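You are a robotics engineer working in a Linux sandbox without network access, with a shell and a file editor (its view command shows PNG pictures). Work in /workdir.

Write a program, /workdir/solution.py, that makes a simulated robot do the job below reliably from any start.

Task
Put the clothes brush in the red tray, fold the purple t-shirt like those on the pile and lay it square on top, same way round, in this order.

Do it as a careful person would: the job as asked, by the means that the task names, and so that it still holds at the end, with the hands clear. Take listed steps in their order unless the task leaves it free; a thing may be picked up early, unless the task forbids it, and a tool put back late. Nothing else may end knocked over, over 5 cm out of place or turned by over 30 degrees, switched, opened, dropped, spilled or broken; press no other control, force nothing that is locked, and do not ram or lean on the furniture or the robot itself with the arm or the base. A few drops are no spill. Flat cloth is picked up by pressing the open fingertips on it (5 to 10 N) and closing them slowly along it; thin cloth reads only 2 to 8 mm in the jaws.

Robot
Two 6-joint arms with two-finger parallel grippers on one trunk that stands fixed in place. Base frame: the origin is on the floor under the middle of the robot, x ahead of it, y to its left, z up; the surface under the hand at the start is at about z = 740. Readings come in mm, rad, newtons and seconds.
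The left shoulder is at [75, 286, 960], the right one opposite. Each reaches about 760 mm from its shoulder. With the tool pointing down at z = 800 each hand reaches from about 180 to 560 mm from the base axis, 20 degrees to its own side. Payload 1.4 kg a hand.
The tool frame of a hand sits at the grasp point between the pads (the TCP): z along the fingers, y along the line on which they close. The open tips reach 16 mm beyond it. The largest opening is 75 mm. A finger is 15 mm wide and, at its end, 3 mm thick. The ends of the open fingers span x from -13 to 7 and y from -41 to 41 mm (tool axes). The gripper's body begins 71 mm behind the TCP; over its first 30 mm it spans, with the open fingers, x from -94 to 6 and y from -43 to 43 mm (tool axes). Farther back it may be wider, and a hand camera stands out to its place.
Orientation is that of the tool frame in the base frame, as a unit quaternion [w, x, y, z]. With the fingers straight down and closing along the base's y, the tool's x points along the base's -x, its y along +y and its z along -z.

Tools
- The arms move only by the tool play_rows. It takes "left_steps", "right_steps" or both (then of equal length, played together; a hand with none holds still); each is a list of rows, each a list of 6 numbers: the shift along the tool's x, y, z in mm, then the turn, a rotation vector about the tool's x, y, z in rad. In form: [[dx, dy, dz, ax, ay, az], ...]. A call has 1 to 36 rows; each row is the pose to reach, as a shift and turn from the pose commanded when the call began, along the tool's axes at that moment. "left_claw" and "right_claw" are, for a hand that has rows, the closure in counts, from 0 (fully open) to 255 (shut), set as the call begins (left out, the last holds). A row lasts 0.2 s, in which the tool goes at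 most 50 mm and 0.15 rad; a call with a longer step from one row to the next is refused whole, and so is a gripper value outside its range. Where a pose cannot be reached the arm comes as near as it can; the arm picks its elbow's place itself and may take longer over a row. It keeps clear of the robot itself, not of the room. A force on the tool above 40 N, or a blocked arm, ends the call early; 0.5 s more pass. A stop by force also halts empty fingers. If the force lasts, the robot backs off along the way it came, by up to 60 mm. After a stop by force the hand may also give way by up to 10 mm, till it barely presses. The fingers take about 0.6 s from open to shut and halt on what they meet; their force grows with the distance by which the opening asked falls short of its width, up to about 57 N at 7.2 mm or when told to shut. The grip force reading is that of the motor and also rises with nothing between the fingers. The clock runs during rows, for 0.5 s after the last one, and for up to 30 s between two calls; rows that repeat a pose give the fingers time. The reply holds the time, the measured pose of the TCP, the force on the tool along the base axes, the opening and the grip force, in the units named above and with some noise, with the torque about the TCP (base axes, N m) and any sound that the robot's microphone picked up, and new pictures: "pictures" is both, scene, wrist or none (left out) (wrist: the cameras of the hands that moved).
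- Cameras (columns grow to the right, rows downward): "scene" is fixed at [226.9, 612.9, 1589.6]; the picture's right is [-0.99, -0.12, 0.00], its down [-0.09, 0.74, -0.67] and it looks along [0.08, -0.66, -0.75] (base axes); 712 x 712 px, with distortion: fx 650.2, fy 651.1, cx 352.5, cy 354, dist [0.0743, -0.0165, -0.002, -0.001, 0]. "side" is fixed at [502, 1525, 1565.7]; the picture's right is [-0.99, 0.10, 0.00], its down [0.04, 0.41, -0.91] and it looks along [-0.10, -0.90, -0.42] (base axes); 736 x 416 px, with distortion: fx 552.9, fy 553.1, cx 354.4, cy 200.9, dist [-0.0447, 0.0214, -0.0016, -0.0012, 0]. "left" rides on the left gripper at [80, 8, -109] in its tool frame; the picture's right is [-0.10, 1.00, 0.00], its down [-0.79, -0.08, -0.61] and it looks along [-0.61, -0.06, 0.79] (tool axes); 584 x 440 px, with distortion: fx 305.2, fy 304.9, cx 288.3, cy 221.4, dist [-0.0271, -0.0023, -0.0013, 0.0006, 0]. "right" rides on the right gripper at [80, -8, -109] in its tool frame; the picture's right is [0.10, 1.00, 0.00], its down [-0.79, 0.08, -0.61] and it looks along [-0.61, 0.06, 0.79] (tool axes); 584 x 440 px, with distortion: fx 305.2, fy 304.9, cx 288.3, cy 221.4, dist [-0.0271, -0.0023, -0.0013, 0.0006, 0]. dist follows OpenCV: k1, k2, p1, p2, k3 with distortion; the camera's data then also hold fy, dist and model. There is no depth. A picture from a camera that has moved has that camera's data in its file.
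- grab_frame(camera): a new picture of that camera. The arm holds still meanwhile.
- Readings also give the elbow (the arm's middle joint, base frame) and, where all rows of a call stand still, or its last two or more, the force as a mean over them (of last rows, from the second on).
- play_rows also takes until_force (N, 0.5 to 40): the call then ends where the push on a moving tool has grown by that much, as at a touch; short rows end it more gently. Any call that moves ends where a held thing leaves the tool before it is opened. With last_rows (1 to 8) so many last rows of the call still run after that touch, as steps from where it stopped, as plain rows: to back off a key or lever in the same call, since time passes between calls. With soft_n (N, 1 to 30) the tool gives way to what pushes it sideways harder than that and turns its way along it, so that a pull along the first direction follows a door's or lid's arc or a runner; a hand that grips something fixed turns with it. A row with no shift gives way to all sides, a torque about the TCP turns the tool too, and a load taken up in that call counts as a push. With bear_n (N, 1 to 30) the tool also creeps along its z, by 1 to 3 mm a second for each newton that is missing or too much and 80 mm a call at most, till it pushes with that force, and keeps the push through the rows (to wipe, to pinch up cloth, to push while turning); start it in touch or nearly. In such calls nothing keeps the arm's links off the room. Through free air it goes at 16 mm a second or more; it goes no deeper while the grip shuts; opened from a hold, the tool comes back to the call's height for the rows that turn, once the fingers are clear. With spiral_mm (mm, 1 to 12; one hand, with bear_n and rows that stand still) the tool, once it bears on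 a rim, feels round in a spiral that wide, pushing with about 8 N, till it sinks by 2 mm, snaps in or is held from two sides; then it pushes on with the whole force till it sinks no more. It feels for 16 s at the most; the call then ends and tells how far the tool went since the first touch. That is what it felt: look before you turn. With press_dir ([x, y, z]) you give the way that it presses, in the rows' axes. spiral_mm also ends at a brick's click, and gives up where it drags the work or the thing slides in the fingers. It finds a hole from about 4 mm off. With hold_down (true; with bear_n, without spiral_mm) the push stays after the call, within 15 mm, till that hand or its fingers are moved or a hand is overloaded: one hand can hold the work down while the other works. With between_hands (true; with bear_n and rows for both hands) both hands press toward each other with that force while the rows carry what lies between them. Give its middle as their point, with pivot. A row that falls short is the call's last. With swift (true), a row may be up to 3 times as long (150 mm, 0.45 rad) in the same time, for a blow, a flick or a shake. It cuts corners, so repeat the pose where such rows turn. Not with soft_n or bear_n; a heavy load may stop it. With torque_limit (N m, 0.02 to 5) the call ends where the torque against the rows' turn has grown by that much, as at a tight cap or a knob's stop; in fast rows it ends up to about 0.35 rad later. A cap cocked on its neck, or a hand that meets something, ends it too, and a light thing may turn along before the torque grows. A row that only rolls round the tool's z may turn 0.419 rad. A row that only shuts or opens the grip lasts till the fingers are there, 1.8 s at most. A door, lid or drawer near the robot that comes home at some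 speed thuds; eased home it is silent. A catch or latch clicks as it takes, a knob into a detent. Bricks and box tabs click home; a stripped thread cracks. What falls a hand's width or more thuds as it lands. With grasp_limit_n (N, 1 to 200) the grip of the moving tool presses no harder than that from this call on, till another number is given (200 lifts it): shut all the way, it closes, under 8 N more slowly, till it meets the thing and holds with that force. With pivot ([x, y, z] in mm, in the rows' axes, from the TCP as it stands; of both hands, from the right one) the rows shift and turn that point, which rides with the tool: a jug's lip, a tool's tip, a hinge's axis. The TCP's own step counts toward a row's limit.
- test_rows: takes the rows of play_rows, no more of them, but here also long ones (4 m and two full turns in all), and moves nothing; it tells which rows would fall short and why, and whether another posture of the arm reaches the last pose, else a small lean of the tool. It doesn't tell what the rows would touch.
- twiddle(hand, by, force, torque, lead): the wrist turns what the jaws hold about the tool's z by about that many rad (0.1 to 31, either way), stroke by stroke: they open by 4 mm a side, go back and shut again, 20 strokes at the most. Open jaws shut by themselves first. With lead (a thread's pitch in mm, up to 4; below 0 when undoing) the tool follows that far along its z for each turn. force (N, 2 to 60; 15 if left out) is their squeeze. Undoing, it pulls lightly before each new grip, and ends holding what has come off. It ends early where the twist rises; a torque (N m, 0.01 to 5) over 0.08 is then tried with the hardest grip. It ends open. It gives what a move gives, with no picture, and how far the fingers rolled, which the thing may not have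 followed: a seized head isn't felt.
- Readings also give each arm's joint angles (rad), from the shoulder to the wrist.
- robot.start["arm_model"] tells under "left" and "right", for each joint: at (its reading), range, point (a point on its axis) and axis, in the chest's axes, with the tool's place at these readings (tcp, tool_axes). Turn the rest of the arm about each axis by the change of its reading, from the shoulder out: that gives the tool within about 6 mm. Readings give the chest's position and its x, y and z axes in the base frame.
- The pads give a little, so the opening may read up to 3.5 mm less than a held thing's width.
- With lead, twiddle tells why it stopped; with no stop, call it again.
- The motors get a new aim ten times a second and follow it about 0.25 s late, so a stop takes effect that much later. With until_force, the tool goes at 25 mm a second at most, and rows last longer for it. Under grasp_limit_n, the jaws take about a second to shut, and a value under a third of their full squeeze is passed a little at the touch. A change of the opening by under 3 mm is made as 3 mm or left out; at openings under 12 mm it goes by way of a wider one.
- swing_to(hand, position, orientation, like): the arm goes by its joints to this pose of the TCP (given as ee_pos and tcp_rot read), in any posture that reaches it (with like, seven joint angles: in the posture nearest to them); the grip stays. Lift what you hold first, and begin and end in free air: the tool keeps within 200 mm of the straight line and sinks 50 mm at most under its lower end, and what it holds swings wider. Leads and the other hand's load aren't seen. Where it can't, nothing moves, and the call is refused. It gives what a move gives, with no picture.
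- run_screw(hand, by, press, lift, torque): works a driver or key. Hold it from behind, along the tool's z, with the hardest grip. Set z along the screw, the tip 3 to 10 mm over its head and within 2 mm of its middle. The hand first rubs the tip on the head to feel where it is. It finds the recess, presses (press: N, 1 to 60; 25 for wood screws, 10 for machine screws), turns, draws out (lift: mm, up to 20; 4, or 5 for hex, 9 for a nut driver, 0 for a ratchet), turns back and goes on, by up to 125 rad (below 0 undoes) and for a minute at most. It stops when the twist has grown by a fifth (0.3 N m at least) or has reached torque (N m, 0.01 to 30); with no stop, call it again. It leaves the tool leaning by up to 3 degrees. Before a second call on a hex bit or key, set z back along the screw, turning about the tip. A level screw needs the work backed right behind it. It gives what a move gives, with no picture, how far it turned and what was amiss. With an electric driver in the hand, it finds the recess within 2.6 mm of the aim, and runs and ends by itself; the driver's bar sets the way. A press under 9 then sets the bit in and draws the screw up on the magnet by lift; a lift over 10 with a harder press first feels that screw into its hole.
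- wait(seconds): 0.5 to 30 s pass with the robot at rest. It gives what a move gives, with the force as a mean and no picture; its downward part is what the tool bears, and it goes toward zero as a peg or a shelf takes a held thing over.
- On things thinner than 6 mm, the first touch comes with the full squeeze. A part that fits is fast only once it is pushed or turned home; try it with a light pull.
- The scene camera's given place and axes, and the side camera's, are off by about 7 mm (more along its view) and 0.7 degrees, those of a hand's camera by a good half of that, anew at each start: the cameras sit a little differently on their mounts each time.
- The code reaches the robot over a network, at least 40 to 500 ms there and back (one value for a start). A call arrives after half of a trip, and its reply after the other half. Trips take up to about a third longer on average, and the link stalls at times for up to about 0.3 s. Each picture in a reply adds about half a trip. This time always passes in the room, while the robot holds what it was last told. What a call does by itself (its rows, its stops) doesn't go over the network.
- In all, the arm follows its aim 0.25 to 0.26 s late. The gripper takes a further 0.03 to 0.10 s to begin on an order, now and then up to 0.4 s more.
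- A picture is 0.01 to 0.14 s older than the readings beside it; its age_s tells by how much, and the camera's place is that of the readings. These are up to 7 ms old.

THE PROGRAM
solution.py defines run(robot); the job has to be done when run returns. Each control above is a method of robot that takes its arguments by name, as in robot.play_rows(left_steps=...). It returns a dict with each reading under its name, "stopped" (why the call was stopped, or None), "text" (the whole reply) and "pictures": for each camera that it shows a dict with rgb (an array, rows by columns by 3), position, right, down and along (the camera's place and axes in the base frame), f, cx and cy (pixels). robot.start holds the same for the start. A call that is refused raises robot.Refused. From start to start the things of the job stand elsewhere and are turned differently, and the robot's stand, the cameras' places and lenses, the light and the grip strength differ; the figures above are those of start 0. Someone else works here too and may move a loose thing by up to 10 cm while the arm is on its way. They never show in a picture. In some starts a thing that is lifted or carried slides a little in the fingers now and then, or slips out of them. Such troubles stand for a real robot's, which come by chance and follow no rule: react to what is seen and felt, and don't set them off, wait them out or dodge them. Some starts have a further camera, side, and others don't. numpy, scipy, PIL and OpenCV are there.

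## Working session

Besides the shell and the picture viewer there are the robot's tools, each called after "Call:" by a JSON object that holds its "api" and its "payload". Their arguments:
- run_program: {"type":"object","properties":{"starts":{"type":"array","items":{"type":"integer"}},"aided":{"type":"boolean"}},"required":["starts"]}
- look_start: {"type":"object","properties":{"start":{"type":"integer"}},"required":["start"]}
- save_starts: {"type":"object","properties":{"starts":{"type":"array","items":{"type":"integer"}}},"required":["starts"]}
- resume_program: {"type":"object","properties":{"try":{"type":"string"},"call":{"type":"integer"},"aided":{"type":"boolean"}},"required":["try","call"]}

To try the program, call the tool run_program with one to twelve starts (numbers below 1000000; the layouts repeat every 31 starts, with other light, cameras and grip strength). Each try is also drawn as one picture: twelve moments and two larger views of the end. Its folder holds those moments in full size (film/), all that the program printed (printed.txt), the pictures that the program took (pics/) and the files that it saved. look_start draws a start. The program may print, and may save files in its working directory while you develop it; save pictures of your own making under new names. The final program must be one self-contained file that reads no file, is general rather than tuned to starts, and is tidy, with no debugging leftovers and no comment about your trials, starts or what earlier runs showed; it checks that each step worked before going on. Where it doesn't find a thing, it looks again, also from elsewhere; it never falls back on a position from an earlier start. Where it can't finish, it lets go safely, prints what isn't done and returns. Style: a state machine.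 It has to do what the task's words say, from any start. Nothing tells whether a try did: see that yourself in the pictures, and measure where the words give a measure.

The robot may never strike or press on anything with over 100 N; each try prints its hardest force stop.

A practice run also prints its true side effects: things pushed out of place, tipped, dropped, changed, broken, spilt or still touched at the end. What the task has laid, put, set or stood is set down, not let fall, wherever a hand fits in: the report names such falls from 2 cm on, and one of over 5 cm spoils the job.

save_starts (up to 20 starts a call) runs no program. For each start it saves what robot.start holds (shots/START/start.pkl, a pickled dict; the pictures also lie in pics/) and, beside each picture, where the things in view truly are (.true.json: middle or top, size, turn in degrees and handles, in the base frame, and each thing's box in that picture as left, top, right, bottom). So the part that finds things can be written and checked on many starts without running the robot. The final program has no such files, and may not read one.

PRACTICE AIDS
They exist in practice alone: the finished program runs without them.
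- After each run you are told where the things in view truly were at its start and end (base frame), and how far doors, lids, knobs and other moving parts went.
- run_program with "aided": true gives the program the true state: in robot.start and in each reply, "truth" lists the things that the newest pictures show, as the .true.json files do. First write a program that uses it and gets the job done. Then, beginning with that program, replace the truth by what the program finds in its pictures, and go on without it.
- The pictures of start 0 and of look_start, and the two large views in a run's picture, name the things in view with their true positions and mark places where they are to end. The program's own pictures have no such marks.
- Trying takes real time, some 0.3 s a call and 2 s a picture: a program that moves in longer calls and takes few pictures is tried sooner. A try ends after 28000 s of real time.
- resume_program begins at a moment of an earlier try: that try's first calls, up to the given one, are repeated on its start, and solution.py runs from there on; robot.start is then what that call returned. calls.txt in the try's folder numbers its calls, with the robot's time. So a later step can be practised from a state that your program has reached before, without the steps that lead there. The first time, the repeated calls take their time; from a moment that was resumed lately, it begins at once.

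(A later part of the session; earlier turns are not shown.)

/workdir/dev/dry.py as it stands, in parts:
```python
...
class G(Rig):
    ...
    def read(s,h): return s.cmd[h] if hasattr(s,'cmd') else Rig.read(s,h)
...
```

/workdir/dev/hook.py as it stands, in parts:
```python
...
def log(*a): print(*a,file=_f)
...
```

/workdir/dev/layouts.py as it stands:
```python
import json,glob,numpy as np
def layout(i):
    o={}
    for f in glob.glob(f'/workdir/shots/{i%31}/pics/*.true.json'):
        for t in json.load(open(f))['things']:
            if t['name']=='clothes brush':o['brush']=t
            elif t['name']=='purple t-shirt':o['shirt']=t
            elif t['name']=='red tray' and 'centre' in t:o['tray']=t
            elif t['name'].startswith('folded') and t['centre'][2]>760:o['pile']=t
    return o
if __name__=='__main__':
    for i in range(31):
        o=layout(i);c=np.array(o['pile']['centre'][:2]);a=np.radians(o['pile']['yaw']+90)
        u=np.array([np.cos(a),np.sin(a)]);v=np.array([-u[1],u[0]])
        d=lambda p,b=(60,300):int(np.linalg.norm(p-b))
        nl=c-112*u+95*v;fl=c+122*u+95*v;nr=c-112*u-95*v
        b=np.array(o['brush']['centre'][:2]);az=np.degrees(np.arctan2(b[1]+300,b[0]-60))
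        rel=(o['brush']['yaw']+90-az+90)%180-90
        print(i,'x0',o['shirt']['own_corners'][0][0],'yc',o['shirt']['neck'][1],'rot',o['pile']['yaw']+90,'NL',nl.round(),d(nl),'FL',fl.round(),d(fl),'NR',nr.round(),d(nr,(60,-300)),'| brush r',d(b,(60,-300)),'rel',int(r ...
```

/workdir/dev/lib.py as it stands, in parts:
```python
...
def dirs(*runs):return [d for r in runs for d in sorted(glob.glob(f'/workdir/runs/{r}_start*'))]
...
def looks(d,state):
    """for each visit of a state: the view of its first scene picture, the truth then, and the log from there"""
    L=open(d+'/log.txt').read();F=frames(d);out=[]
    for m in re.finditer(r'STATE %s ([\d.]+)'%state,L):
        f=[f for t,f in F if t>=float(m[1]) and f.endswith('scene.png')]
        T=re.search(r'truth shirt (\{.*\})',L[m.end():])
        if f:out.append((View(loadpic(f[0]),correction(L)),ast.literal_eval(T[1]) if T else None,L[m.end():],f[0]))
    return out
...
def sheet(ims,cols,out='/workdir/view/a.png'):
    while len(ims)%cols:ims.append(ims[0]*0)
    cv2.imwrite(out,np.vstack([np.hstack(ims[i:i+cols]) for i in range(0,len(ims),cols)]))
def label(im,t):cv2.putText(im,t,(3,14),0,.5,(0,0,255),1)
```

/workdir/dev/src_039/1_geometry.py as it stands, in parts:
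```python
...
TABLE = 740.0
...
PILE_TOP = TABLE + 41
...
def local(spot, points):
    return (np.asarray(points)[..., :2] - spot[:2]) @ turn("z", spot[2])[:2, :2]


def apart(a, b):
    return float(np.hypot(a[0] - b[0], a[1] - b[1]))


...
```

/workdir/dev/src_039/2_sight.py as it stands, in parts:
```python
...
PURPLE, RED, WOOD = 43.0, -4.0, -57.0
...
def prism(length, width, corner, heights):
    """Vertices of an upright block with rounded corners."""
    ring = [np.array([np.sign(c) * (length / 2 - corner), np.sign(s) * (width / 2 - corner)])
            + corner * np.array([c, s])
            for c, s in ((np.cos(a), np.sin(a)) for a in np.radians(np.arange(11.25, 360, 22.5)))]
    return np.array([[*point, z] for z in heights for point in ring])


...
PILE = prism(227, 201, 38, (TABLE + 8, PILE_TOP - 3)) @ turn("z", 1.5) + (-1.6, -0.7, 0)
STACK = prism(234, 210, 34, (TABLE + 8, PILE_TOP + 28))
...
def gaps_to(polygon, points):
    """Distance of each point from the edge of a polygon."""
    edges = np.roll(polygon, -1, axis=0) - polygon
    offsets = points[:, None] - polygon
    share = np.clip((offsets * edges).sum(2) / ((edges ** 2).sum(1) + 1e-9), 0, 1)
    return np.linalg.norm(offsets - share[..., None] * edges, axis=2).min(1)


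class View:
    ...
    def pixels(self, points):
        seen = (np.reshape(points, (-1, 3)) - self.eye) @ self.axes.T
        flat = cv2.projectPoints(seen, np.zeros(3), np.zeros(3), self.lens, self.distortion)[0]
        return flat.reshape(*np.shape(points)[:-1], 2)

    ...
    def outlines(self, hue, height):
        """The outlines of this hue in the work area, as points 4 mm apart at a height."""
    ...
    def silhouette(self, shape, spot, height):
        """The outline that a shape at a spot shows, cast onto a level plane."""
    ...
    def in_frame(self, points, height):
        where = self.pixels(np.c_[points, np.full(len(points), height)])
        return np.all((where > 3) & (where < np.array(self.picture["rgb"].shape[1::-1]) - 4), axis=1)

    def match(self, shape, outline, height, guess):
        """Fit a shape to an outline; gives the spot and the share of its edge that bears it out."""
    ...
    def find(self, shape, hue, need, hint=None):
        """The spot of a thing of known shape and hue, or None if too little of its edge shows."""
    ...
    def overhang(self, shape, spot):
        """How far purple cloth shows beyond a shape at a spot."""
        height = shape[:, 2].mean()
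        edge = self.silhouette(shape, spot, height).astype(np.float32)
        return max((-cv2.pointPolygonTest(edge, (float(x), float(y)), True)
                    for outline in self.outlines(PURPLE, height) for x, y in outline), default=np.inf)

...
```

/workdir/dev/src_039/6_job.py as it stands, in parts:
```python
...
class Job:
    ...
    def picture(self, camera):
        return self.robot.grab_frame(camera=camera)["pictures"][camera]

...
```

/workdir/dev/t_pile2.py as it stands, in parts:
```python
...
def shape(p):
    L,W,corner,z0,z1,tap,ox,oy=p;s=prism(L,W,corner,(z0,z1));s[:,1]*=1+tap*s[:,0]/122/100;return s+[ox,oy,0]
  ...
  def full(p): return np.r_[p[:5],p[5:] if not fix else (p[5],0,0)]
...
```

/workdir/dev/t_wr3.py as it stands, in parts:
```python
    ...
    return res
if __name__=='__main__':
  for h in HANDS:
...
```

```bash
cd /workdir; cat dev/hems.py dev/t_ret.py dev/widths.py dev/tops.py; python3 dev/hems.py 039; python3 dev/hems.py 029; for d in runs/039_start2098 runs/039_start2104 runs/039_start2099; do echo $d; grep -E "STATE|find \['(stack|pile)|truth pile|overhang" $d/log.txt | tail -30; done
```

```text
"""hems.py RUN...: the hem corners in the strip, in the hang and at the end"""
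import sys,pickle;sys.path.insert(0,'/workdir/dev')
from lib import *
for d in dirs(*sys.argv[1:]):
    fs=sorted(glob.glob(d+'/top*.pkl'));L=open(d+'/log.txt').read()
    if not fs or 'STATE fold_onto_pile' not in L:continue
    o=pickle.load(open(fs[0],'rb'));T=o['truth'];top=[t for t in T if 'folded' in t['name'] and 'centre' in t and t['centre'][2]>765];sh=[t for t in T if 'neck' in t][0]
    spot=np.r_[top[0]['centre'][:2],top[0]['yaw']+90] if top else o['spot']
    A=L.split('STATE fold_onto_pile');S=ast.literal_eval(re.findall(r'truth shirt (\{.*\})',A[-2])[-1]);C=np.array(S['corners']);C=C[np.argsort(C[:,0])];mid=C[:2,1].mean()
    H=[ast.literal_eval(x) for x in re.findall(r'truth shirt (\{.*\})',A[-1])];H=[h for h in H if h['top_z']>900]
    hem=re.search(r"HEM_PINCH': \([\d.]+, ([\d.]+)",L);oc=np.array(S['own_corners'])[:2];E=np.array(sh['own_corners'])[:2]
    hang=''
    if H:h=np.array(H[0]['own_corners'])[:2];hang='hang u %4d %4d v %4d %4d'%(*local(spot,h)[:,0],*local(spot,h)[:,1])
    print(d[-13:-10],d[-4:],hem[1] if hem else '    ','L' if "['onceL']" in L else 'R','strip w %3d v %4d %4d du %3d %3d'%(np.ptp(C[:2,1]),*(oc[:,1]-mid),*(oc[:,0]-C[:2,0].mean())),'| end v %4d %4d u %4d %4d z %d %d'%(*local(spot,E)[:,1],*local(spot,E)[:,0],*E[:,2]),'|',hang)
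from lib import *
from layouts import layout
for d in dirs(*sys.argv[1:]):
    L=open(d+'/log.txt').read();n=int(d[-4:]);o=layout(n)['pile'];home=np.r_[o['centre'][:2],o['yaw']+90]
    fs=[np.array(x.split(),float) for x in re.findall(r"find \['stack'\] \[(.*?)\]",L)];ps=[np.array(x.split(),float) for x in re.findall(r"find \['pile'\] \[(.*?)\]",L)]
    sl=[(ast.literal_eval(a),float(b)) for a,b in re.findall(r'truth folded purple t-shirt (\[.*\]) ([-\d.]+)',L)]
    top=[s for s in sl if s[0][2]>760][-1];bot=[s for s in sl if s[0][2]<760]
    w=re.search(r"calib.*'right': array\(\[(.*?)\]\)} {.*'right': array\(\[(.*?)\]",L)
    print(n,'home',home,'staged',ps[-1],'stack fit',fs[0]-ps[-1],'slip %3d'%slip_of(ps[-1],home),'n',len(fs)-1,'end',local(home,top[0]),round(top[1]-home[2]),'bot',local(np.r_[bot[0][0][:2],home[2]],bot[-1][0]),'fit err',fs[-1]-np.r_[top[0][:2],top[1]],'stops',L.count('stop=stopped'),w[1].split(',')[2],'|',w[2].replace(' ',''))
"""widths.py RUN...: outline of the stack in the pile's frame from the close-up"""
import sys,pickle;sys.path.insert(0,'/workdir/dev')
from lib import *
R={}
for d in dirs(*sys.argv[1:]):
    fs=sorted(glob.glob(d+'/top*.pkl'))
    if not fs:continue
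    o=pickle.load(open(fs[int(os.environ.get('K',0))],'rb'));v=View(o['pic'],o['c']);T=o['truth']
    top=[t for t in T if 'folded' in t['name'] and 'centre' in t and t['centre'][2]>765];sh=[t for t in T if 'neck' in t][0]
    spot=np.r_[top[0]['centre'][:2],top[0]['yaw']+90] if top else o['spot']
    U,V=np.meshgrid(np.arange(-170,171.),np.arange(-170,171.),indexing='ij')
    P=spot[:2]+np.stack([U,V],-1)@turn('z',spot[2])[:2,:2].T
    m=(v.sample(v.strength(PURPLE),np.concatenate([P,np.full(U.shape+(1,),790.)],-1))>.25).astype(np.uint8)
    c=max(cv2.findContours(cv2.morphologyEx(m,cv2.MORPH_OPEN,np.ones((3,3))),cv2.RETR_EXTERNAL,cv2.CHAIN_APPROX_NONE)[0],key=len)[:,0][:,::-1]-170.
    w=[(c[abs(c[:,0]-u)<1.5,1].max(),c[abs(c[:,0]-u)<1.5,1].min()) for u in (-95,-50,0,50,85)]
    E=np.array([(c[abs(c[:,0]-u)<1.5,1].max(),-c[abs(c[:,0]-u)<1.5,1].min()) for u in range(-100,90,4)]);G=[c[abs(c[:,1]-w_)<1.5,0].max() for w_ in range(-88,89,4)]
    out=[c[:,1].max()-np.median(E[:,0]),-c[:,1].min()-np.median(E[:,1]),c[:,0].max()-np.median(G)]
    L=open(d+'/log.txt').read();var=L.split('\n')[0].split('} {')[0][8:]
    C=local(spot,np.array(sh['corners']));ms=re.findall(r'measure \(array\(\[.*?\]\), (?:np.float64\()?([\d.]+)',L)
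    row=[a-b for a,b in w]+[np.ptp(c[:,1]),c[:,1].max(),c[:,1].min(),c[:,0].max(),C[:,0].min(),float((ms or [0])[-1]),sh['top_z'],*out]
    R.setdefault(var,[]).append((d[-4:],row,C.round().astype(int).tolist(),local(spot,np.array(sh['neck']))))
print('      w-95 w-50 w0 w50 w85 | box left right | far near | strip top | out l r far')
for k,v in R.items():
    print(k)
    for n,r,C,nk in v:print('  ',n,np.round(r).astype(int),'neck',nk.round())
    print('   mean',np.mean([x[1] for x in v],0).round().astype(int))
"""tops.py RUN [n]: the close-ups of the stack, seen from straight above in the pile's frame"""
import sys,pickle;sys.path.insert(0,'/workdir/dev')
from lib import *
ims=[];S=1.15;k=int(sys.argv[2]) if len(sys.argv)>2 else 0
for d in dirs(sys.argv[1]):
    fs=sorted(glob.glob(d+'/top*.pkl'))
    if not fs:continue
    o=pickle.load(open(fs[k],'rb'));v=View(o['pic'],o['c']);T=o['truth']
    sl=[t for t in T if 'folded' in t['name'] and 'centre' in t];sh=[t for t in T if 'neck' in t]
    top=[t for t in sl if t['centre'][2]>765]
    spot=np.r_[top[0]['centre'][:2],top[0]['yaw']+90] if top else o['spot']
    U,V=np.meshgrid(np.arange(170,-170,-1/S),np.arange(165,-165,-1/S),indexing='ij')
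    P=spot[:2]+np.stack([U,V],-1)@turn('z',spot[2])[:2,:2].T
    im=v.sample(v.picture['rgb'],np.concatenate([P,np.full(U.shape+(1,),792.)],-1))[...,::-1].astype(np.float32)
    c=im[120:270,120:260];im=(np.clip(im/np.percentile(c,97)*.8,0,1)**.8*255).astype(np.uint8).copy()
    px=lambda u,w:(int(round((165-w)*S)),int(round((170-u)*S)))
    cv2.rectangle(im,px(122,107.5),px(-122,-107.5),(0,255,0),1)
    if sh:
        n=local(spot,np.array(sh[0]['neck']));cv2.circle(im,px(*n),3,(0,255,255),-1)
        for c in sh[0]['own_corners']:cv2.circle(im,px(*local(spot,np.array(c))),2,(0,0,255),-1)
        print(d[-4:],'true' if top else 'est ','neck',n,'middle',local(spot,np.array(sh[0]['centre'])) if 'centre' in sh[0] else list(sh[0]),'corners',local(spot,np.array(sh[0]['corners'])).round().tolist(), 'spot err',o['spot']-spot)
    label(im,d[-4:]+(' true' if top else ''));ims.append(im)
sheet(ims,4)
039 2098      L strip w 166 v   -4   -8 du  -3   0 | end v   38  -41 u  118  106 z 786 789 | 
039 2099      R strip w 164 v   30  -14 du  -7  -2 | end v   80  -60 u  126  108 z 793 791 | 
039 2100      L strip w 185 v   32  -30 du -12 -11 | end v   62  -90 u   96  106 z 785 790 | 
039 2101      R strip w 179 v   24  -13 du  -5   6 | end v   89  -46 u  115  107 z 791 787 | 
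039 2102      L strip w 192 v   41  -43 du  -7   1 | end v   92  -63 u  107  114 z 792 794 | 
039 2103      L strip w 159 v   25    3 du  -5   2 | end v  100  -45 u   99  106 z 784 786 | 
039 2104      R strip w 165 v    8  -16 du  -7  -4 | end v   65  -32 u  112  105 z 786 786 | 
039 2105      L strip w 183 v   37  -22 du -10  -3 | end v   92  -47 u  110  107 z 786 786 | 
039 2106      L strip w 181 v   19  -23 du  -7  -5 | end v  122  -68 u  105  116 z 766 789 | 
039 2107      L strip w 183 v   36  -13 du  -8   4 | end v   85  -74 u  108  111 z 787 788 | 
039 2108      L strip w 193 v   43  -25 du -14  -4 | end v  114  -50 u   85  105 z 744 784 | 
039 2109      R strip w 175 v   16  -11 du  -8   0 | end v   79  -55 u  114  108 z 784 789 | 
029 2074      L strip w 152 v    9    9 du   7   3 | end v   41  -44 u  120  108 z 783 789 | hang u  128  132 v   24  -32
029 2075      L strip w 165 v    3  -24 du  -1  -6 | end v   48  -50 u  119  125 z 783 791 | hang u  124  127 v   26  -58
029 2076      L strip w 161 v   -6   -2 du  13  -2 | end v   26  -58 u  108  110 z 787 790 | hang u  125  123 v   17  -52
029 2077      L strip w 172 v   19    5 du  -6   3 | end v   59  -15 u  120  101 z 785 796 | hang u  128  114 v   41  -25
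029 2078      R strip w 152 v    2   13 du -10  10 | end v   65   -1 u   92   90 z 788 786 | hang u  105  111 v   54    0
029 2079      L strip w 170 v    7    4 du   4   1 | end v   71  -51 u  117  109 z 785 791 | hang u  137  128 v   53  -47
029 2080      L strip w 154 v  -11    0 du   7  -4 | end v   39   -8 u  105   98 z 786 787 | hang u  127  117 v   30   -1
029 2081      L strip w 146 v  -20   13 du   6   3 | end v    1  -11 u  105  100 z 791 788 | hang u  128  114 v  -17  -11
029 2082      R strip w 156 v   -1    1 du  -8   7 | end v   14  -32 u  115   86 z 789 790 | hang u  128  126 v    2  -38
029 2083      L strip w 157 v  -18    4 du   0  -5 | end v   45   -7 u  119  109 z 784 792 | hang u  131  119 v   29   -6
029 2084      R strip w 153 v   12   13 du -11  18 | end v   54   -8 u  105  108 z 793 789 | hang u  116  114 v   41   -2
029 2085      R strip w 144 v    4   24 du -10  14 | end v   42   -8 u  128  113 z 797 787 | hang u  131  124 v   27  -20
runs/039_start2098
STATE return_pile 335.9 cpu 6.5
STATE check_stack 352.1 cpu 6.6
find ['stack'] [ 343.8 -374.8   -5.5] 0.68
overhang 6.687869999941932
STATE return_pile 357.3 cpu 6.8
STATE check_stack 373.3 cpu 6.9
find ['stack'] [ 344.1 -374.8   -5.9] 0.68
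overhang 7.298876476949106
STATE return_pile 378.5 cpu 7.0
STATE check_stack 394.6 cpu 7.1
find ['stack'] [ 344.2 -374.8   -6.1] 0.67
overhang 7.701351169805839
STATE return_pile 399.7 cpu 7.2
STATE check_stack 415.8 cpu 7.3
find ['stack'] [ 343.9 -375.    -5.5] 0.68
overhang 6.762481666811276
STATE return_pile 421.0 cpu 7.5
STATE check_stack 437.0 cpu 7.6
find ['stack'] [ 343.8 -375.    -5.6] 0.69
overhang 6.792219151611685
STATE return_pile 442.2 cpu 7.7
STATE check_stack 457.9 cpu 7.9
find ['stack'] [ 343.9 -374.9   -5.7] 0.67
overhang 7.005377671671249
STATE return_pile 463.1 cpu 8.0
STATE let_go 479.1 cpu 8.1
STATE let_go 484.2 cpu 8.1
STATE let_go 484.2 cpu 8.1
STATE let_go 484.2 cpu 8.1
STATE let_go 484.2 cpu 8.1
runs/039_start2104
STATE return_pile 311.5 cpu 6.7
STATE check_stack 326.6 cpu 6.8
find ['stack'] [ 367.2 -283.7   -6.8] 0.73
overhang 4.261258492262597
STATE return_pile 331.4 cpu 6.9
STATE check_stack 346.4 cpu 7.0
find ['stack'] [ 367.2 -283.9   -7. ] 0.73
overhang 4.8376211218113045
STATE return_pile 351.3 cpu 7.2
STATE check_stack 366.4 cpu 7.3
find ['stack'] [ 367.2 -283.9   -7. ] 0.73
overhang 4.387651104900022
STATE return_pile 371.3 cpu 7.4
STATE check_stack 386.3 cpu 7.5
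find ['stack'] [ 367.2 -284.6   -6.9] 0.73
overhang 4.637922027447256
STATE return_pile 391.2 cpu 7.7
STATE check_stack 406.4 cpu 7.8
find ['stack'] [ 367.2 -284.9   -6.9] 0.73
overhang 4.795577647360908
STATE return_pile 411.2 cpu 8.0
STATE check_stack 426.2 cpu 8.1
find ['stack'] [ 367.1 -285.    -6.8] 0.73
overhang 4.720672490329001
STATE return_pile 431.1 cpu 8.2
STATE let_go 446.1 cpu 8.3
STATE let_go 450.9 cpu 8.3
STATE let_go 450.9 cpu 8.3
STATE let_go 450.9 cpu 8.3
STATE let_go 450.9 cpu 8.4
runs/039_start2099
STATE turn_brush 52.4 cpu 1.7
STATE find_brush 64.4 cpu 1.8
find ['pile'] [ 379.7 -350.7   -2.3] 1.0
STATE pass_brush 68.9 cpu 2.1
STATE find_brush 88.4 cpu 2.3
find ['pile'] [ 379.7 -350.6   -2.5] 1.0
STATE brush_to_tray 93.8 cpu 2.5
STATE find_brush 113.0 cpu 2.7
find ['pile'] [ 379.7 -350.7   -2.4] 1.0
STATE find_flat_shirt 115.9 cpu 3.0
STATE draw_shirt 115.9 cpu 3.1
STATE find_flat_shirt 131.3 cpu 3.3
STATE fold_side 135.0 cpu 3.5
STATE find_flat_shirt 155.1 cpu 3.8
STATE fold_side 158.4 cpu 4.0
STATE find_strip 178.6 cpu 4.3
find ['pile'] [ 379.7 -350.7   -2.3] 1.0
STATE fetch_pile 181.9 cpu 4.7
STATE find_strip 196.3 cpu 4.9
find ['pile'] [ 380.1 -210.3    3.4] 1.0
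STATE fold_onto_pile 198.9 cpu 5.2
STATE square_shirt 229.8 cpu 5.6
STATE check_stack 259.1 cpu 5.8
find ['stack'] [ 377.1 -198.5   -1.5] 0.8
overhang 5.8144474653925045
STATE return_pile 259.1 cpu 5.9
STATE check_stack 276.0 cpu 6.1
find ['stack'] [ 387.5 -341.1   -0.8] 0.59
overhang 11.56698539752479
STATE check_tray 280.9 cpu 6.2
```

```bash
cd /workdir; grep -n "PINCH =" dev/src_029/* | head; python3 dev/t_ret.py 039; python3 dev/widths.py 039
```

```text
dev/src_029/5_cloth.py:5:HEM_PINCH, SHOULDER_PINCH = (26.0, 76.0), (442.0, 88.0)
2098 home [ 323. -406.    3.] staged [ 334.8 -215.4    7.5] stack fit [ -3.6 -15.1   0.2] slip  -8 n 11 end [17.7 13.1] 1 bot [20.3  5.9] fit err [ 3.9 17.1 -9.7] stops 0   0.  | -0.5,-1.9,-3.
2099 home [ 377. -351.   -3.] staged [ 380.1 -210.3    3.4] stack fit [-3.  11.8 -4.9] slip  -1 n 1 end [ 2.5 10.1] 0 bot [2.8 4.2] fit err [ 7.5 -0.1  2.2] stops 0   0.  | -0.,-1.2,-1.2
2100 home [ 335. -364.    9.] staged [ 352.3 -213.     4.2] stack fit [-10.2  -4.5  -1.1] slip -13 n 1 end [22.6  8.6] -5 bot [20.1 -1.2] fit err [-8.2 -9.9 -1.1] stops 0   0.  | 3.4,-0.9,1.4
2101 home [ 378. -277.   -9.] staged [ 375.5 -214.4    0.8] stack fit [-9.4  9.5 -5.1] slip   6 n 1 end [-7.6  9.9] 1 bot [-6.7  4. ] fit err [-8.4 12.2 -3.3] stops 0   0.  | 4.2,-1.6,-1.1
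2102 home [ 350. -478.  -26.] staged [ 386.2 -206.5    5. ] stack fit [-5.5  4.  -4.3] slip   2 n 1 end [ 0.1 13.4] -1 bot [-0.4  5.4] fit err [-8.9  4.  -1.7] stops 0   0.  | -2.4,-2.1,-1.9
2103 home [ 324. -458.    4.] staged [ 365.2 -205.6    0.9] stack fit [ -4.8 -13.4   1.9] slip -11 n 1 end [ 8.1 15.5] -7 bot [3.2 2.8] fit err [-2.2 -7.9  2.8] stops 0  0.  | -1.3,-0.8,3.6
2104 home [ 368. -321.   -2.] staged [ 367.2 -211.2    3.2] stack fit [-7.9 19.1 -3.9] slip   0 n 11 end [ 4.5 15.2] -1 bot [4.8 7.2] fit err [-5.9 21.  -3.8] stops 0   0.  | -4.6,-0.6,-0.5
2105 home [ 310. -350.   -1.] staged [ 347.5 -200.2    0.4] stack fit [-4.4 -0.9  0.7] slip -13 n 1 end [ 4.8 11.1] -4 bot [2. 1.] fit err [-1.3 -4.8 -2. ] stops 0   0.  | -2.5,-1.9,1.1
2106 home [ 324. -419.    8.] staged [ 329.7 -215.     8.1] stack fit [-2.7 11.8 -4.5] slip  -9 n 1 end [-4.   7.6] -1 bot [-3.1  6.5] fit err [-2.7 12.7 -4.2] stops 0   0.  | -0.9,-0.,-2.4
2107 home [ 411. -516.   16.] staged [ 387.4 -211.8    5.7] stack fit [-4.6  9.  -2. ] slip  -6 n 1 end [-3.4 13.5] -7 bot [-3.  4.] fit err [-2.3 -2.5 -2.1] stops 0   0.  | -1.4,-0.2,2.7
2108 home [ 428. -477.   -6.] staged [ 402.6 -199.5    3.2] stack fit [-6.5  8.5  0.1] slip   6 n 1 end [ 6.7 12.8] -3 bot [7.1 8.8] fit err [-2.2 13.  -2.5] stops 0   0.  | -1.6,-1.7,-1.5
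2109 home [ 356. -301.  -17.] staged [ 372.7 -212.     3.1] stack fit [-6.1 11.8 -4.8] slip  -3 n 1 end [ 1.3 12.9] 3 bot [0.7 4.4] fit err [-3.4 16.7 -3.3] stops 0   0.  | 3.,-1.6,-3.3
      w-95 w-50 w0 w50 w85 | box left right | far near | strip top | out l r far
{
   2098 [ 184  192  205  216  211  217  100 -117  129 -121  171  815    5    8   16] neck [104.   2.]
   2099 [ 190  197  216  229  210  230  118 -112  122 -118  166  813   12    6   16] neck [105.  -8.]
   2100 [ 191  205  217  231  225  233   99 -134  110 -130  183  816    8   10   10] neck [91. -4.]
   2101 [ 181  188  204  218  203  220  101 -119  111 -128  178  813    8    9   11] neck [96. -5.]
   2102 [ 202  207  220  234  234  239  115 -124  139 -123  186  812   11    8   26] neck [106. -17.]
   2103 [ 185  202  211  225  205  228  115 -113  118 -128  179  812   10   11   22] neck [99. -3.]
   2104 [ 186  195  205  210  204  210  106 -104  109 -122  168  815    5    1    9] neck [107.  -7.]
   2105 [ 188  197  210  218  217  222  105 -117  121 -127  181  812    4    9    9] neck [105.  -7.]
   2106 [ 200  210  221  223  196  226  112 -114  108 -124  175  812    8    3   15] neck [103. -13.]
   2107 [ 198  209  218  231  218  232  107 -125  123 -119  188  814    9    8   15] neck [108.  -2.]
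   2108 [ 197  204  212  226  206  231  122 -109  124 -124  182  816   14    6   23] neck [99.  3.]
   2109 [ 192  199  218  232  213  232  116 -116  109 -124  166  816   14    5   10] neck [101.   3.]
   mean [ 191  200  213  224  212  227  110 -117  119 -124  177  814    9    7   15]
```

```bash
cd /workdir; cat > dev/t_stack.py <<'E'
"""t_stack.py RUN...: scene views of the stack with the true pile and the fit"""
from lib import *
def cases(*runs):
    out=[]
    for d in dirs(*runs):
        L=open(d+'/log.txt').read()
        for k,(v,T,rest,f) in enumerate(looks(d,'check_stack')[:2]):
            rest=rest.split('STATE')[0]
            sl=[(ast.literal_eval(a),float(b)) for a,b in re.findall(r'truth folded purple t-shirt (\[.*\]) ([-\d.]+)',rest)]
            ps=[np.array(x.split(),float) for x in re.findall(r"find \['pile'\] \[(.*?)\]",L)]
            out.append((d[-4:],k,v,sl,T,ps[-1],ps[0],f))
    return out
if __name__=='__main__':
    ims=[]
    for n,k,v,sl,T,staged,home,f in cases(*sys.argv[1:]):
        print(n,k,[(np.round(c).tolist(),round(y)) for c,y in sl],staged)
        if not sl:continue
        true=np.r_[sl[-1][0][:2],sl[-1][1]]
        fit=v.find(STACK,PURPLE,.3,true)
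        im=v.picture['rgb'][...,::-1].astype(np.float32);im=(np.clip(im/np.percentile(im,95),0,1)**.7*255).astype(np.uint8)
        c=v.pixels(np.r_[true[:2],780]).astype(int);S=2
        im=cv2.resize(cv2.getRectSubPix(im,(190,160),(float(c[0]),float(c[1]))),None,fx=S,fy=S)
        def draw(shape,spot,col):
            h=shape[:,2].mean();p=v.silhouette(shape,spot,h);p=(v.pixels(np.c_[p,np.full(len(p),h)])-c+(94.5,79.5)+.5)*S-.5
            cv2.polylines(im,[p.round().astype(np.int32)],True,col,1)
        draw(STACK,true,(0,255,0));draw(STACK,fit,(0,0,255));label(im,f'{n} {k} {np.round(local(true,fit))}');ims.append(im)
    sheet(ims[:20],5)
E
python3 dev/t_stack.py 039
```

```text
2098 0 [([331.0, -220.0, 750.0], 6), ([330.0, -218.0, 771.0], 8)] [ 334.8 -215.4    7.5]
2098 1 [([340.0, -391.0, 771.0], 4), ([341.0, -394.0, 750.0], 2)] [ 334.8 -215.4    7.5]
2099 0 [] [ 380.1 -210.3    3.4]
2099 1 [([380.0, -341.0, 771.0], -3), ([378.0, -347.0, 750.0], -5)] [ 380.1 -210.3    3.4]
2100 0 [] [ 352.3 -213.     4.2]
2100 1 [([356.0, -352.0, 771.0], 4), ([355.0, -352.0, 750.0], 3)] [ 352.3 -213.     4.2]
2101 0 [] [ 375.5 -214.4    0.8]
2101 1 [([372.0, -266.0, 771.0], -8), ([370.0, -275.0, 750.0], -12)] [ 375.5 -214.4    0.8]
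2102 0 [] [ 386.2 -206.5    5. ]
2102 1 [([356.0, -466.0, 771.0], -27), ([351.0, -464.0, 750.0], -28)] [ 386.2 -206.5    5. ]
2103 0 [] [ 365.2 -205.6    0.9]
2103 1 [([331.0, -442.0, 771.0], -3), ([327.0, -449.0, 750.0], -4)] [ 365.2 -205.6    0.9]
2104 0 [] [ 367.2 -211.2    3.2]
2104 1 [([373.0, -303.0, 771.0], -3), ([370.0, -309.0, 750.0], -5)] [ 367.2 -211.2    3.2]
2105 0 [] [ 347.5 -200.2    0.4]
2105 1 [([315.0, -339.0, 771.0], -5), ([309.0, -347.0, 750.0], -6)] [ 347.5 -200.2    0.4]
2106 0 [] [ 329.7 -215.     8.1]
2106 1 [([319.0, -412.0, 771.0], 7), ([320.0, -405.0, 750.0], 6)] [ 329.7 -215.     8.1]
2107 0 [] [ 387.4 -211.8    5.7]
2107 1 [([404.0, -504.0, 771.0], 9), ([406.0, -504.0, 750.0], 9)] [ 387.4 -211.8    5.7]
2108 0 [] [ 402.6 -199.5    3.2]
2108 1 [([436.0, -465.0, 771.0], -9), ([433.0, -470.0, 750.0], -9)] [ 402.6 -199.5    3.2]
2109 0 [] [ 372.7 -212.     3.1]
2109 1 [([361.0, -289.0, 771.0], -14), ([357.0, -295.0, 750.0], -17)] [ 372.7 -212.     3.1]
```

View /workdir/view/a.png

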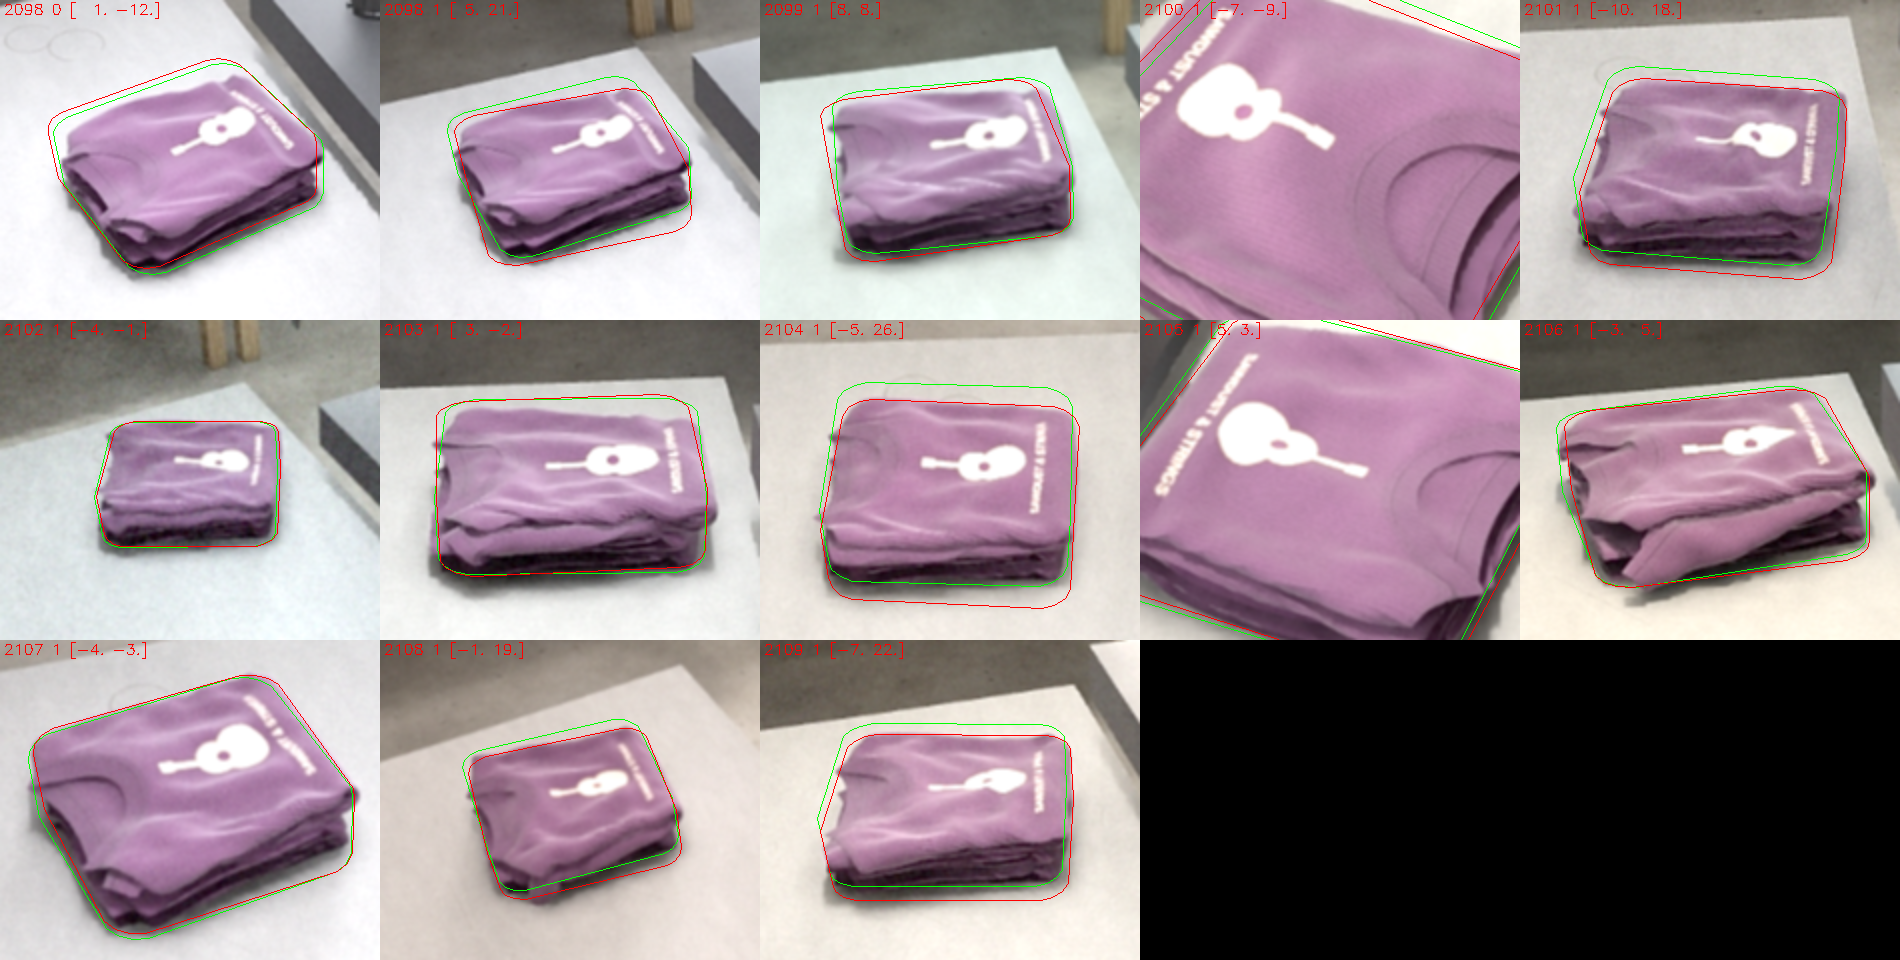

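```bash
cd /workdir; cat > dev/t_stack2.py <<'E'
from t_stack import *
import lib
C=[]
for n,k,v,sl,T,staged,home,f in cases(*sys.argv[1:]):
    if sl:
        true=np.r_[np.mean([s[0][:2] for s in sl],0),np.mean([s[1] for s in sl])]
    elif k==0:true=staged+(-3,-2,0)
    else:continue
    C.append((n,k,v,true))
H=780.
O=[]
for n,k,v,true in C:
    o=min(v.outlines(PURPLE,H),key=lambda o:apart(o.mean(0),true));O.append(o[v.in_frame(o,H)])
def shape(p):
    top=prism(p[0],p[1],30,(PILE_TOP+p[2],))+(p[3],p[4],0)
    return np.r_[PILE,top]
def f(p):return np.concatenate([gaps_to(v.silhouette(shape(p),t,H),o) for (n,k,v,t),o in zip(C,O)])
p=least_squares(f,[230,190,22,0,0.],loss='soft_l1',f_scale=4).x;print(p,np.mean(f(p)))
def g(p):return np.concatenate([gaps_to(v.silhouette(prism(p[0],p[1],34,(TABLE+8,PILE_TOP+p[2]))+(p[3],p[4],0),t,H),o) for (n,k,v,t),o in zip(C,O)])
q=least_squares(g,[230,190,22,0,0.],loss='soft_l1',f_scale=4).x;print(q,np.mean(g(q)))
for name,S in (('two',shape(p)),('one',prism(q[0],q[1],34,(TABLE+8,PILE_TOP+q[2]))+(q[3],q[4],0))):
    E=[]
    for (n,k,v,t),o in zip(C,O):
        s,share=v.match(S,o,H,t+(5,-8,2));E.append(np.r_[local(t,s),s[2]-t[2],share*100,v.overhang(S,s),v.overhang(S,t)])
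        print(name,n,k,E[-1])
    print(np.mean(E,0),np.std(E,0))
E
python3 dev/t_stack2.py 039
```

```text
[230.3 203.2  19.2  -5.7   0. ] 6.52452753542466
[232.7 196.1  20.6  -3.3  -2.3] 6.425225724214615
two 2098 0 [ 3.5 -1.2  1.4 86.3  2.5  4.5]
two 2098 1 [ 4.6  0.5 -0.3 88.7  5.9  6.9]
two 2099 0 [ 1.2 -0.6 -1.1 98.7  7.5  6.5]
two 2099 1 [ 4.6 -0.1  0.8 98.3  7.  10.4]
two 2100 0 [-6.2 -0.1  2.3 96.9 17.6 17. ]
two 2100 1 [-6.2 -8.   1.6 97.8 17.4 19.4]
two 2101 0 [ -0.5  -2.8  -2.4 100.   11.3   9.9]
two 2101 1 [-4.2 -0.8 -0.8 99.1 12.9  9.1]
two 2102 0 [-0.9 -6.5 -1.5 98.3 11.3 12.7]
two 2102 1 [ -2.  -13.3  -0.2  99.6  12.9  20.8]
two 2103 0 [ 2.3 -3.8 -1.7 92.5 11.2 10.6]
two 2103 1 [ 4.6 -0.8  0.7 91.5 10.1 10. ]
two 2104 0 [ 1.3  5.9 -3.3 88.9  9.   9.2]
two 2104 1 [ 0.4  8.2 -2.5 89.   9.1  8.7]
two 2105 0 [ 1.8  2.   0.9 96.1 14.  16.3]
two 2105 1 [  4.6   0.3   0.2 100.   13.2  17.5]
two 2106 0 [ 2.4 -3.7 -0.8 94.3 21.7 18. ]
two 2106 1 [-1.9 -8.2  0.5 96.8 23.1 19.3]
two 2107 0 [ 1.6 -1.2 -0.7 92.9  9.4 10.6]
two 2107 1 [ -2.2 -14.4   0.3 100.   11.7  17.8]
two 2108 0 [ 0.4  1.6  0.7 93.3 24.8 27. ]
two 2108 1 [ 2.2  4.4 -0.5 97.4 29.8 33.5]
two 2109 0 [ -1.5  -2.8  -1.1 100.    9.4   9.8]
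two 2109 1 [ -3.4   2.   -0.7 100.    9.8  10.8]
[ 0.3 -1.8 -0.3 95.7 13.  14. ] [3.2 5.2 1.3 4.2 6.3 6.7]
one 2098 0 [ 2.5  0.6  0.9 88.8  4.7  4.5]
one 2098 1 [ 3.6  2.6 -0.9 92.   6.5  7.8]
one 2099 0 [ 0.1  1.1 -1.7 99.2  8.6  7.4]
one 2099 1 [ 3.7  1.8  0.3 98.8  7.7 10.8]
one 2100 0 [-7.2  1.7  0.  96.4 16.6 19.6]
one 2100 1 [-6.6 -7.2 -1.3 92.8 18.3 19.7]
one 2101 0 [ -2.3  -1.4  -2.6 100.   12.1  11.8]
one 2101 1 [-5.4  0.7 -0.7 99.1 13.6 10.6]
one 2102 0 [ -1.9  -5.4  -1.7 100.   12.3  12.4]
one 2102 1 [ -1.2 -11.5  -1.9  99.6  15.2  19.8]
one 2103 0 [ 1.3 -1.8 -2.8 95.8 12.8  9.5]
one 2103 1 [ 3.3  1.6 -0.7 92.7 10.6 11.2]
one 2104 0 [-0.3  6.3 -3.2 96.   6.9  7.2]
one 2104 1 [-1.2  8.9 -2.9 93.4  7.   8.6]
one 2105 0 [ 0.9  3.4 -0.3 89.8 17.4 20.8]
one 2105 1 [ 3.8  1.6 -0.7 97.8 13.  17.6]
one 2106 0 [ 1.6 -2.6 -1.6 93.9 23.6 18.9]
one 2106 1 [-2.7 -6.3 -0.5 96.4 24.4 17.6]
one 2107 0 [ 0.4 -1.  -0.5 98.6 10.8  9.9]
one 2107 1 [ -3.2 -13.4   0.  100.   13.   17.3]
one 2108 0 [-0.7  1.9  0.3 92.  27.5 29.6]
one 2108 1 [ 1.1  4.9 -1.1 97.  32.2 35.5]
one 2109 0 [-2.4 -1.3 -1.5 99.6 10.3  9.4]
one 2109 1 [-2.5  3.5 -2.  95.9 11.9 12.8]
[-0.6 -0.5 -1.1 96.1 14.  14.6] [3.  5.1 1.1 3.3 6.8 7.2]
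```

```bash
cd /workdir; diff dev/src_029/2_sight.py src/2_sight.py | grep -i strip; diff dev/src_029/5_cloth.py src/5_cloth.py | head -40; cat dev/exp030.py; python3 dev/widths.py 029; python3 dev/tops.py 039 >/dev/null
```

```text
5,6c5
< HEM_PINCH, SHOULDER_PINCH = (26.0, 76.0), (442.0, 88.0)
< CREASE_ROLL = 3.0
---
> HEM_PINCH, SHOULDER_PINCH = (26.0, 88.0), (442.0, 88.0)
10c9
< SLEEVE_TRACK = ((75, 105), (220, 205), (105, 75), (30, 11), (0, 2))
---
> SLEEVE_TRACK = ((75, 95), (200, 188), (100, 72), (30, 11), (0, 2))
12,13c11,12
< MIDDLE_FOLD, MIDDLE_INSET, MIDDLE_DEPTH, MIDDLE_SPREAD = 252.0, 30.0, 28.0, 4.0
< GATHERED = 37.0
---
> MIDDLE_FOLD, MIDDLE_INSET, MIDDLE_DEPTH, MIDDLE_SPREAD = 246.0, 30.0, 28.0, 10.0
> HANGING = 215.0
15a15
> TURNING_RADIUS = 280.0
33c33
< def side_fold(shirt, side, middle, first):
---
> def side_fold(shirt, side, middle):
37,38c37
<     The shirt ends with its middle line at y = middle. The first crease is made farther in,
<     since the second fold rolls it outward.
---
>     The shirt ends with its middle line at y = middle.
42d40
<         v += -CREASE_ROLL if first else CREASE_ROLL
71d68
<     hanging = MIDDLE_FOLD - GATHERED
73c70
<     top = end + hanging + LAY_DRAG
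---
>     top = end + HANGING + LAY_DRAG
75,83c72
<         (top, hanging + LAY_RISE, 45), (top - 35, hanging - 10, 42), (end + 50, 65, 25), (end, 20, LAY_PITCH))]
< 
< 
< def course(start, end):
<     """Spots on the arc along which the pile slides sideways from start to end."""
def setv(v):
    G=globals();G.update(v)
    h,s=HEM_PINCH[1]+10,SHOULDER_PINCH[1]+6
    G['STRIP_WIDTH']=h+s
    G['HALF_STRIP']=[(0,h),(470,s)]+HALF_SHIRT[-4:]
    G['ONE_SIDE_FOLDED']={1: garment(HALF_STRIP, HALF_SHIRT), -1: garment(HALF_SHIRT, HALF_STRIP)}
    G['STRIP']=garment(HALF_STRIP, HALF_STRIP)
    NAMES.update(strip=STRIP,onceL=ONE_SIDE_FOLDED[1],onceR=ONE_SIDE_FOLDED[-1])
def run(robot):
    n=startno();V=STARTS.index(n) if n in STARTS else 0
    v=VARIANTS[V%len(VARIANTS)]
    setv(v);log('variant',v,truths(n));j=Job(robot)
    fo=j.fold_onto_pile;cc=j.check_cloth_held;busy=[]
    def fold_onto_pile():
        busy.append(1);r=fo();busy.clear();j.arms.park();closeups(j,j.spot['pile']);return r if RETURN else None
    def check():
        if busy:
            busy.append(1)
            if len(busy)==3:
                j.glance();_truth(j)
                if 'side' in robot.start['pictures']:robot.grab_frame(camera='side')
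        cc()
    def find_brush():
        j.look('pile');return j.find_flat_shirt
    mv=j.arms.move
    def move(way,**k):
        if sys._getframe(1).f_code.co_name!='fold_side':return mv(way,**k)
        n=len(way['left'])
        for a,b in ([(0,n)] if k.get('hold') else [(0,n)]):
            r=mv({h:p[a:b] for h,p in way.items()},**k);j.glance();_truth(j)
        return r
    if TRACE:j.arms.move=move
    j.fold_onto_pile=fold_onto_pile;j.check_cloth_held=check;j.find_brush=find_brush
    j.run();print('t',j.arms.reply['t'])
TRACE=0;RETURN=0
VARIANTS=[dict(HEM_PINCH=(26.,88.),SHOULDER_PINCH=(442.,89.),CREASE_ROLL=0,MIDDLE_SPREAD=10),
 dict(HEM_PINCH=(26.,88.),SHOULDER_PINCH=(442.,89.),CREASE_ROLL=0,MIDDLE_SPREAD=4),
 dict(HEM_PINCH=(26.,94.),SHOULDER_PINCH=(442.,89.),CREASE_ROLL=0,MIDDLE_SPREAD=8)]
STARTS=list(range(2086,2098))
      w-95 w-50 w0 w50 w85 | box left right | far near | strip top | out l r far
{
   2074 [ 197  206  227  242  230  244  111 -133  116 -126  183  815    8   12   16] neck [ 97. -25.]
   2076 [ 188  197  212  222  222  227  102 -125  128 -121  183  817    8    8   15] neck [103. -30.]
   2078 [ 173  185  199  213  214  217  112 -105  112 -133  166  821   16    4   13] neck [99.  7.]
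   2080 [ 182  191  203  208  209  213  110 -103  108 -130  158  816   10    2    9] neck [98.  4.]
   2082 [ 180  189  196  214  173  218  108 -110  114 -136  162  819   16    9   15] neck [99. -2.]
   2084 [ 192  212  231  233  213  236  110 -126  109 -136  185  823    6    5    6] neck [84. 24.]
   mean [ 185  197  211  222  210  226  109 -117  114 -130  173  818   11    7   12]
{'SLEEVE_TRACK': ((75, 95), (200, 188), (100, 72), (30, 11), (0, 2))
   2075 [ 185  191  198  209  212  215   98 -117  136 -118  170  820   14    4   15] neck [106.   5.]
   2077 [ 188  197  205  214  217  218   96 -122  125 -123  180  817   10    4   11] neck [107.  -7.]
   2079 [ 184  190  210  228  217  231  114 -117  121 -122  178  819   16    9   11] neck [101. -15.]
   2081 [ 180  187  194  202  205  206   90 -116  128 -128  165  818    2   10   15] neck [107. -11.]
   2083 [ 174  185  197  207  194  214  118  -96  127 -130  160  821   18    2   18] neck [95. 12.]
   2085 [ 178  193  207  218  209  218   91 -127  137 -120  155  818    3   10   20] neck [104. -39.]
   mean [ 182  190  202  213  209  217  101 -116  129 -123  168  819   10    7   15]
```

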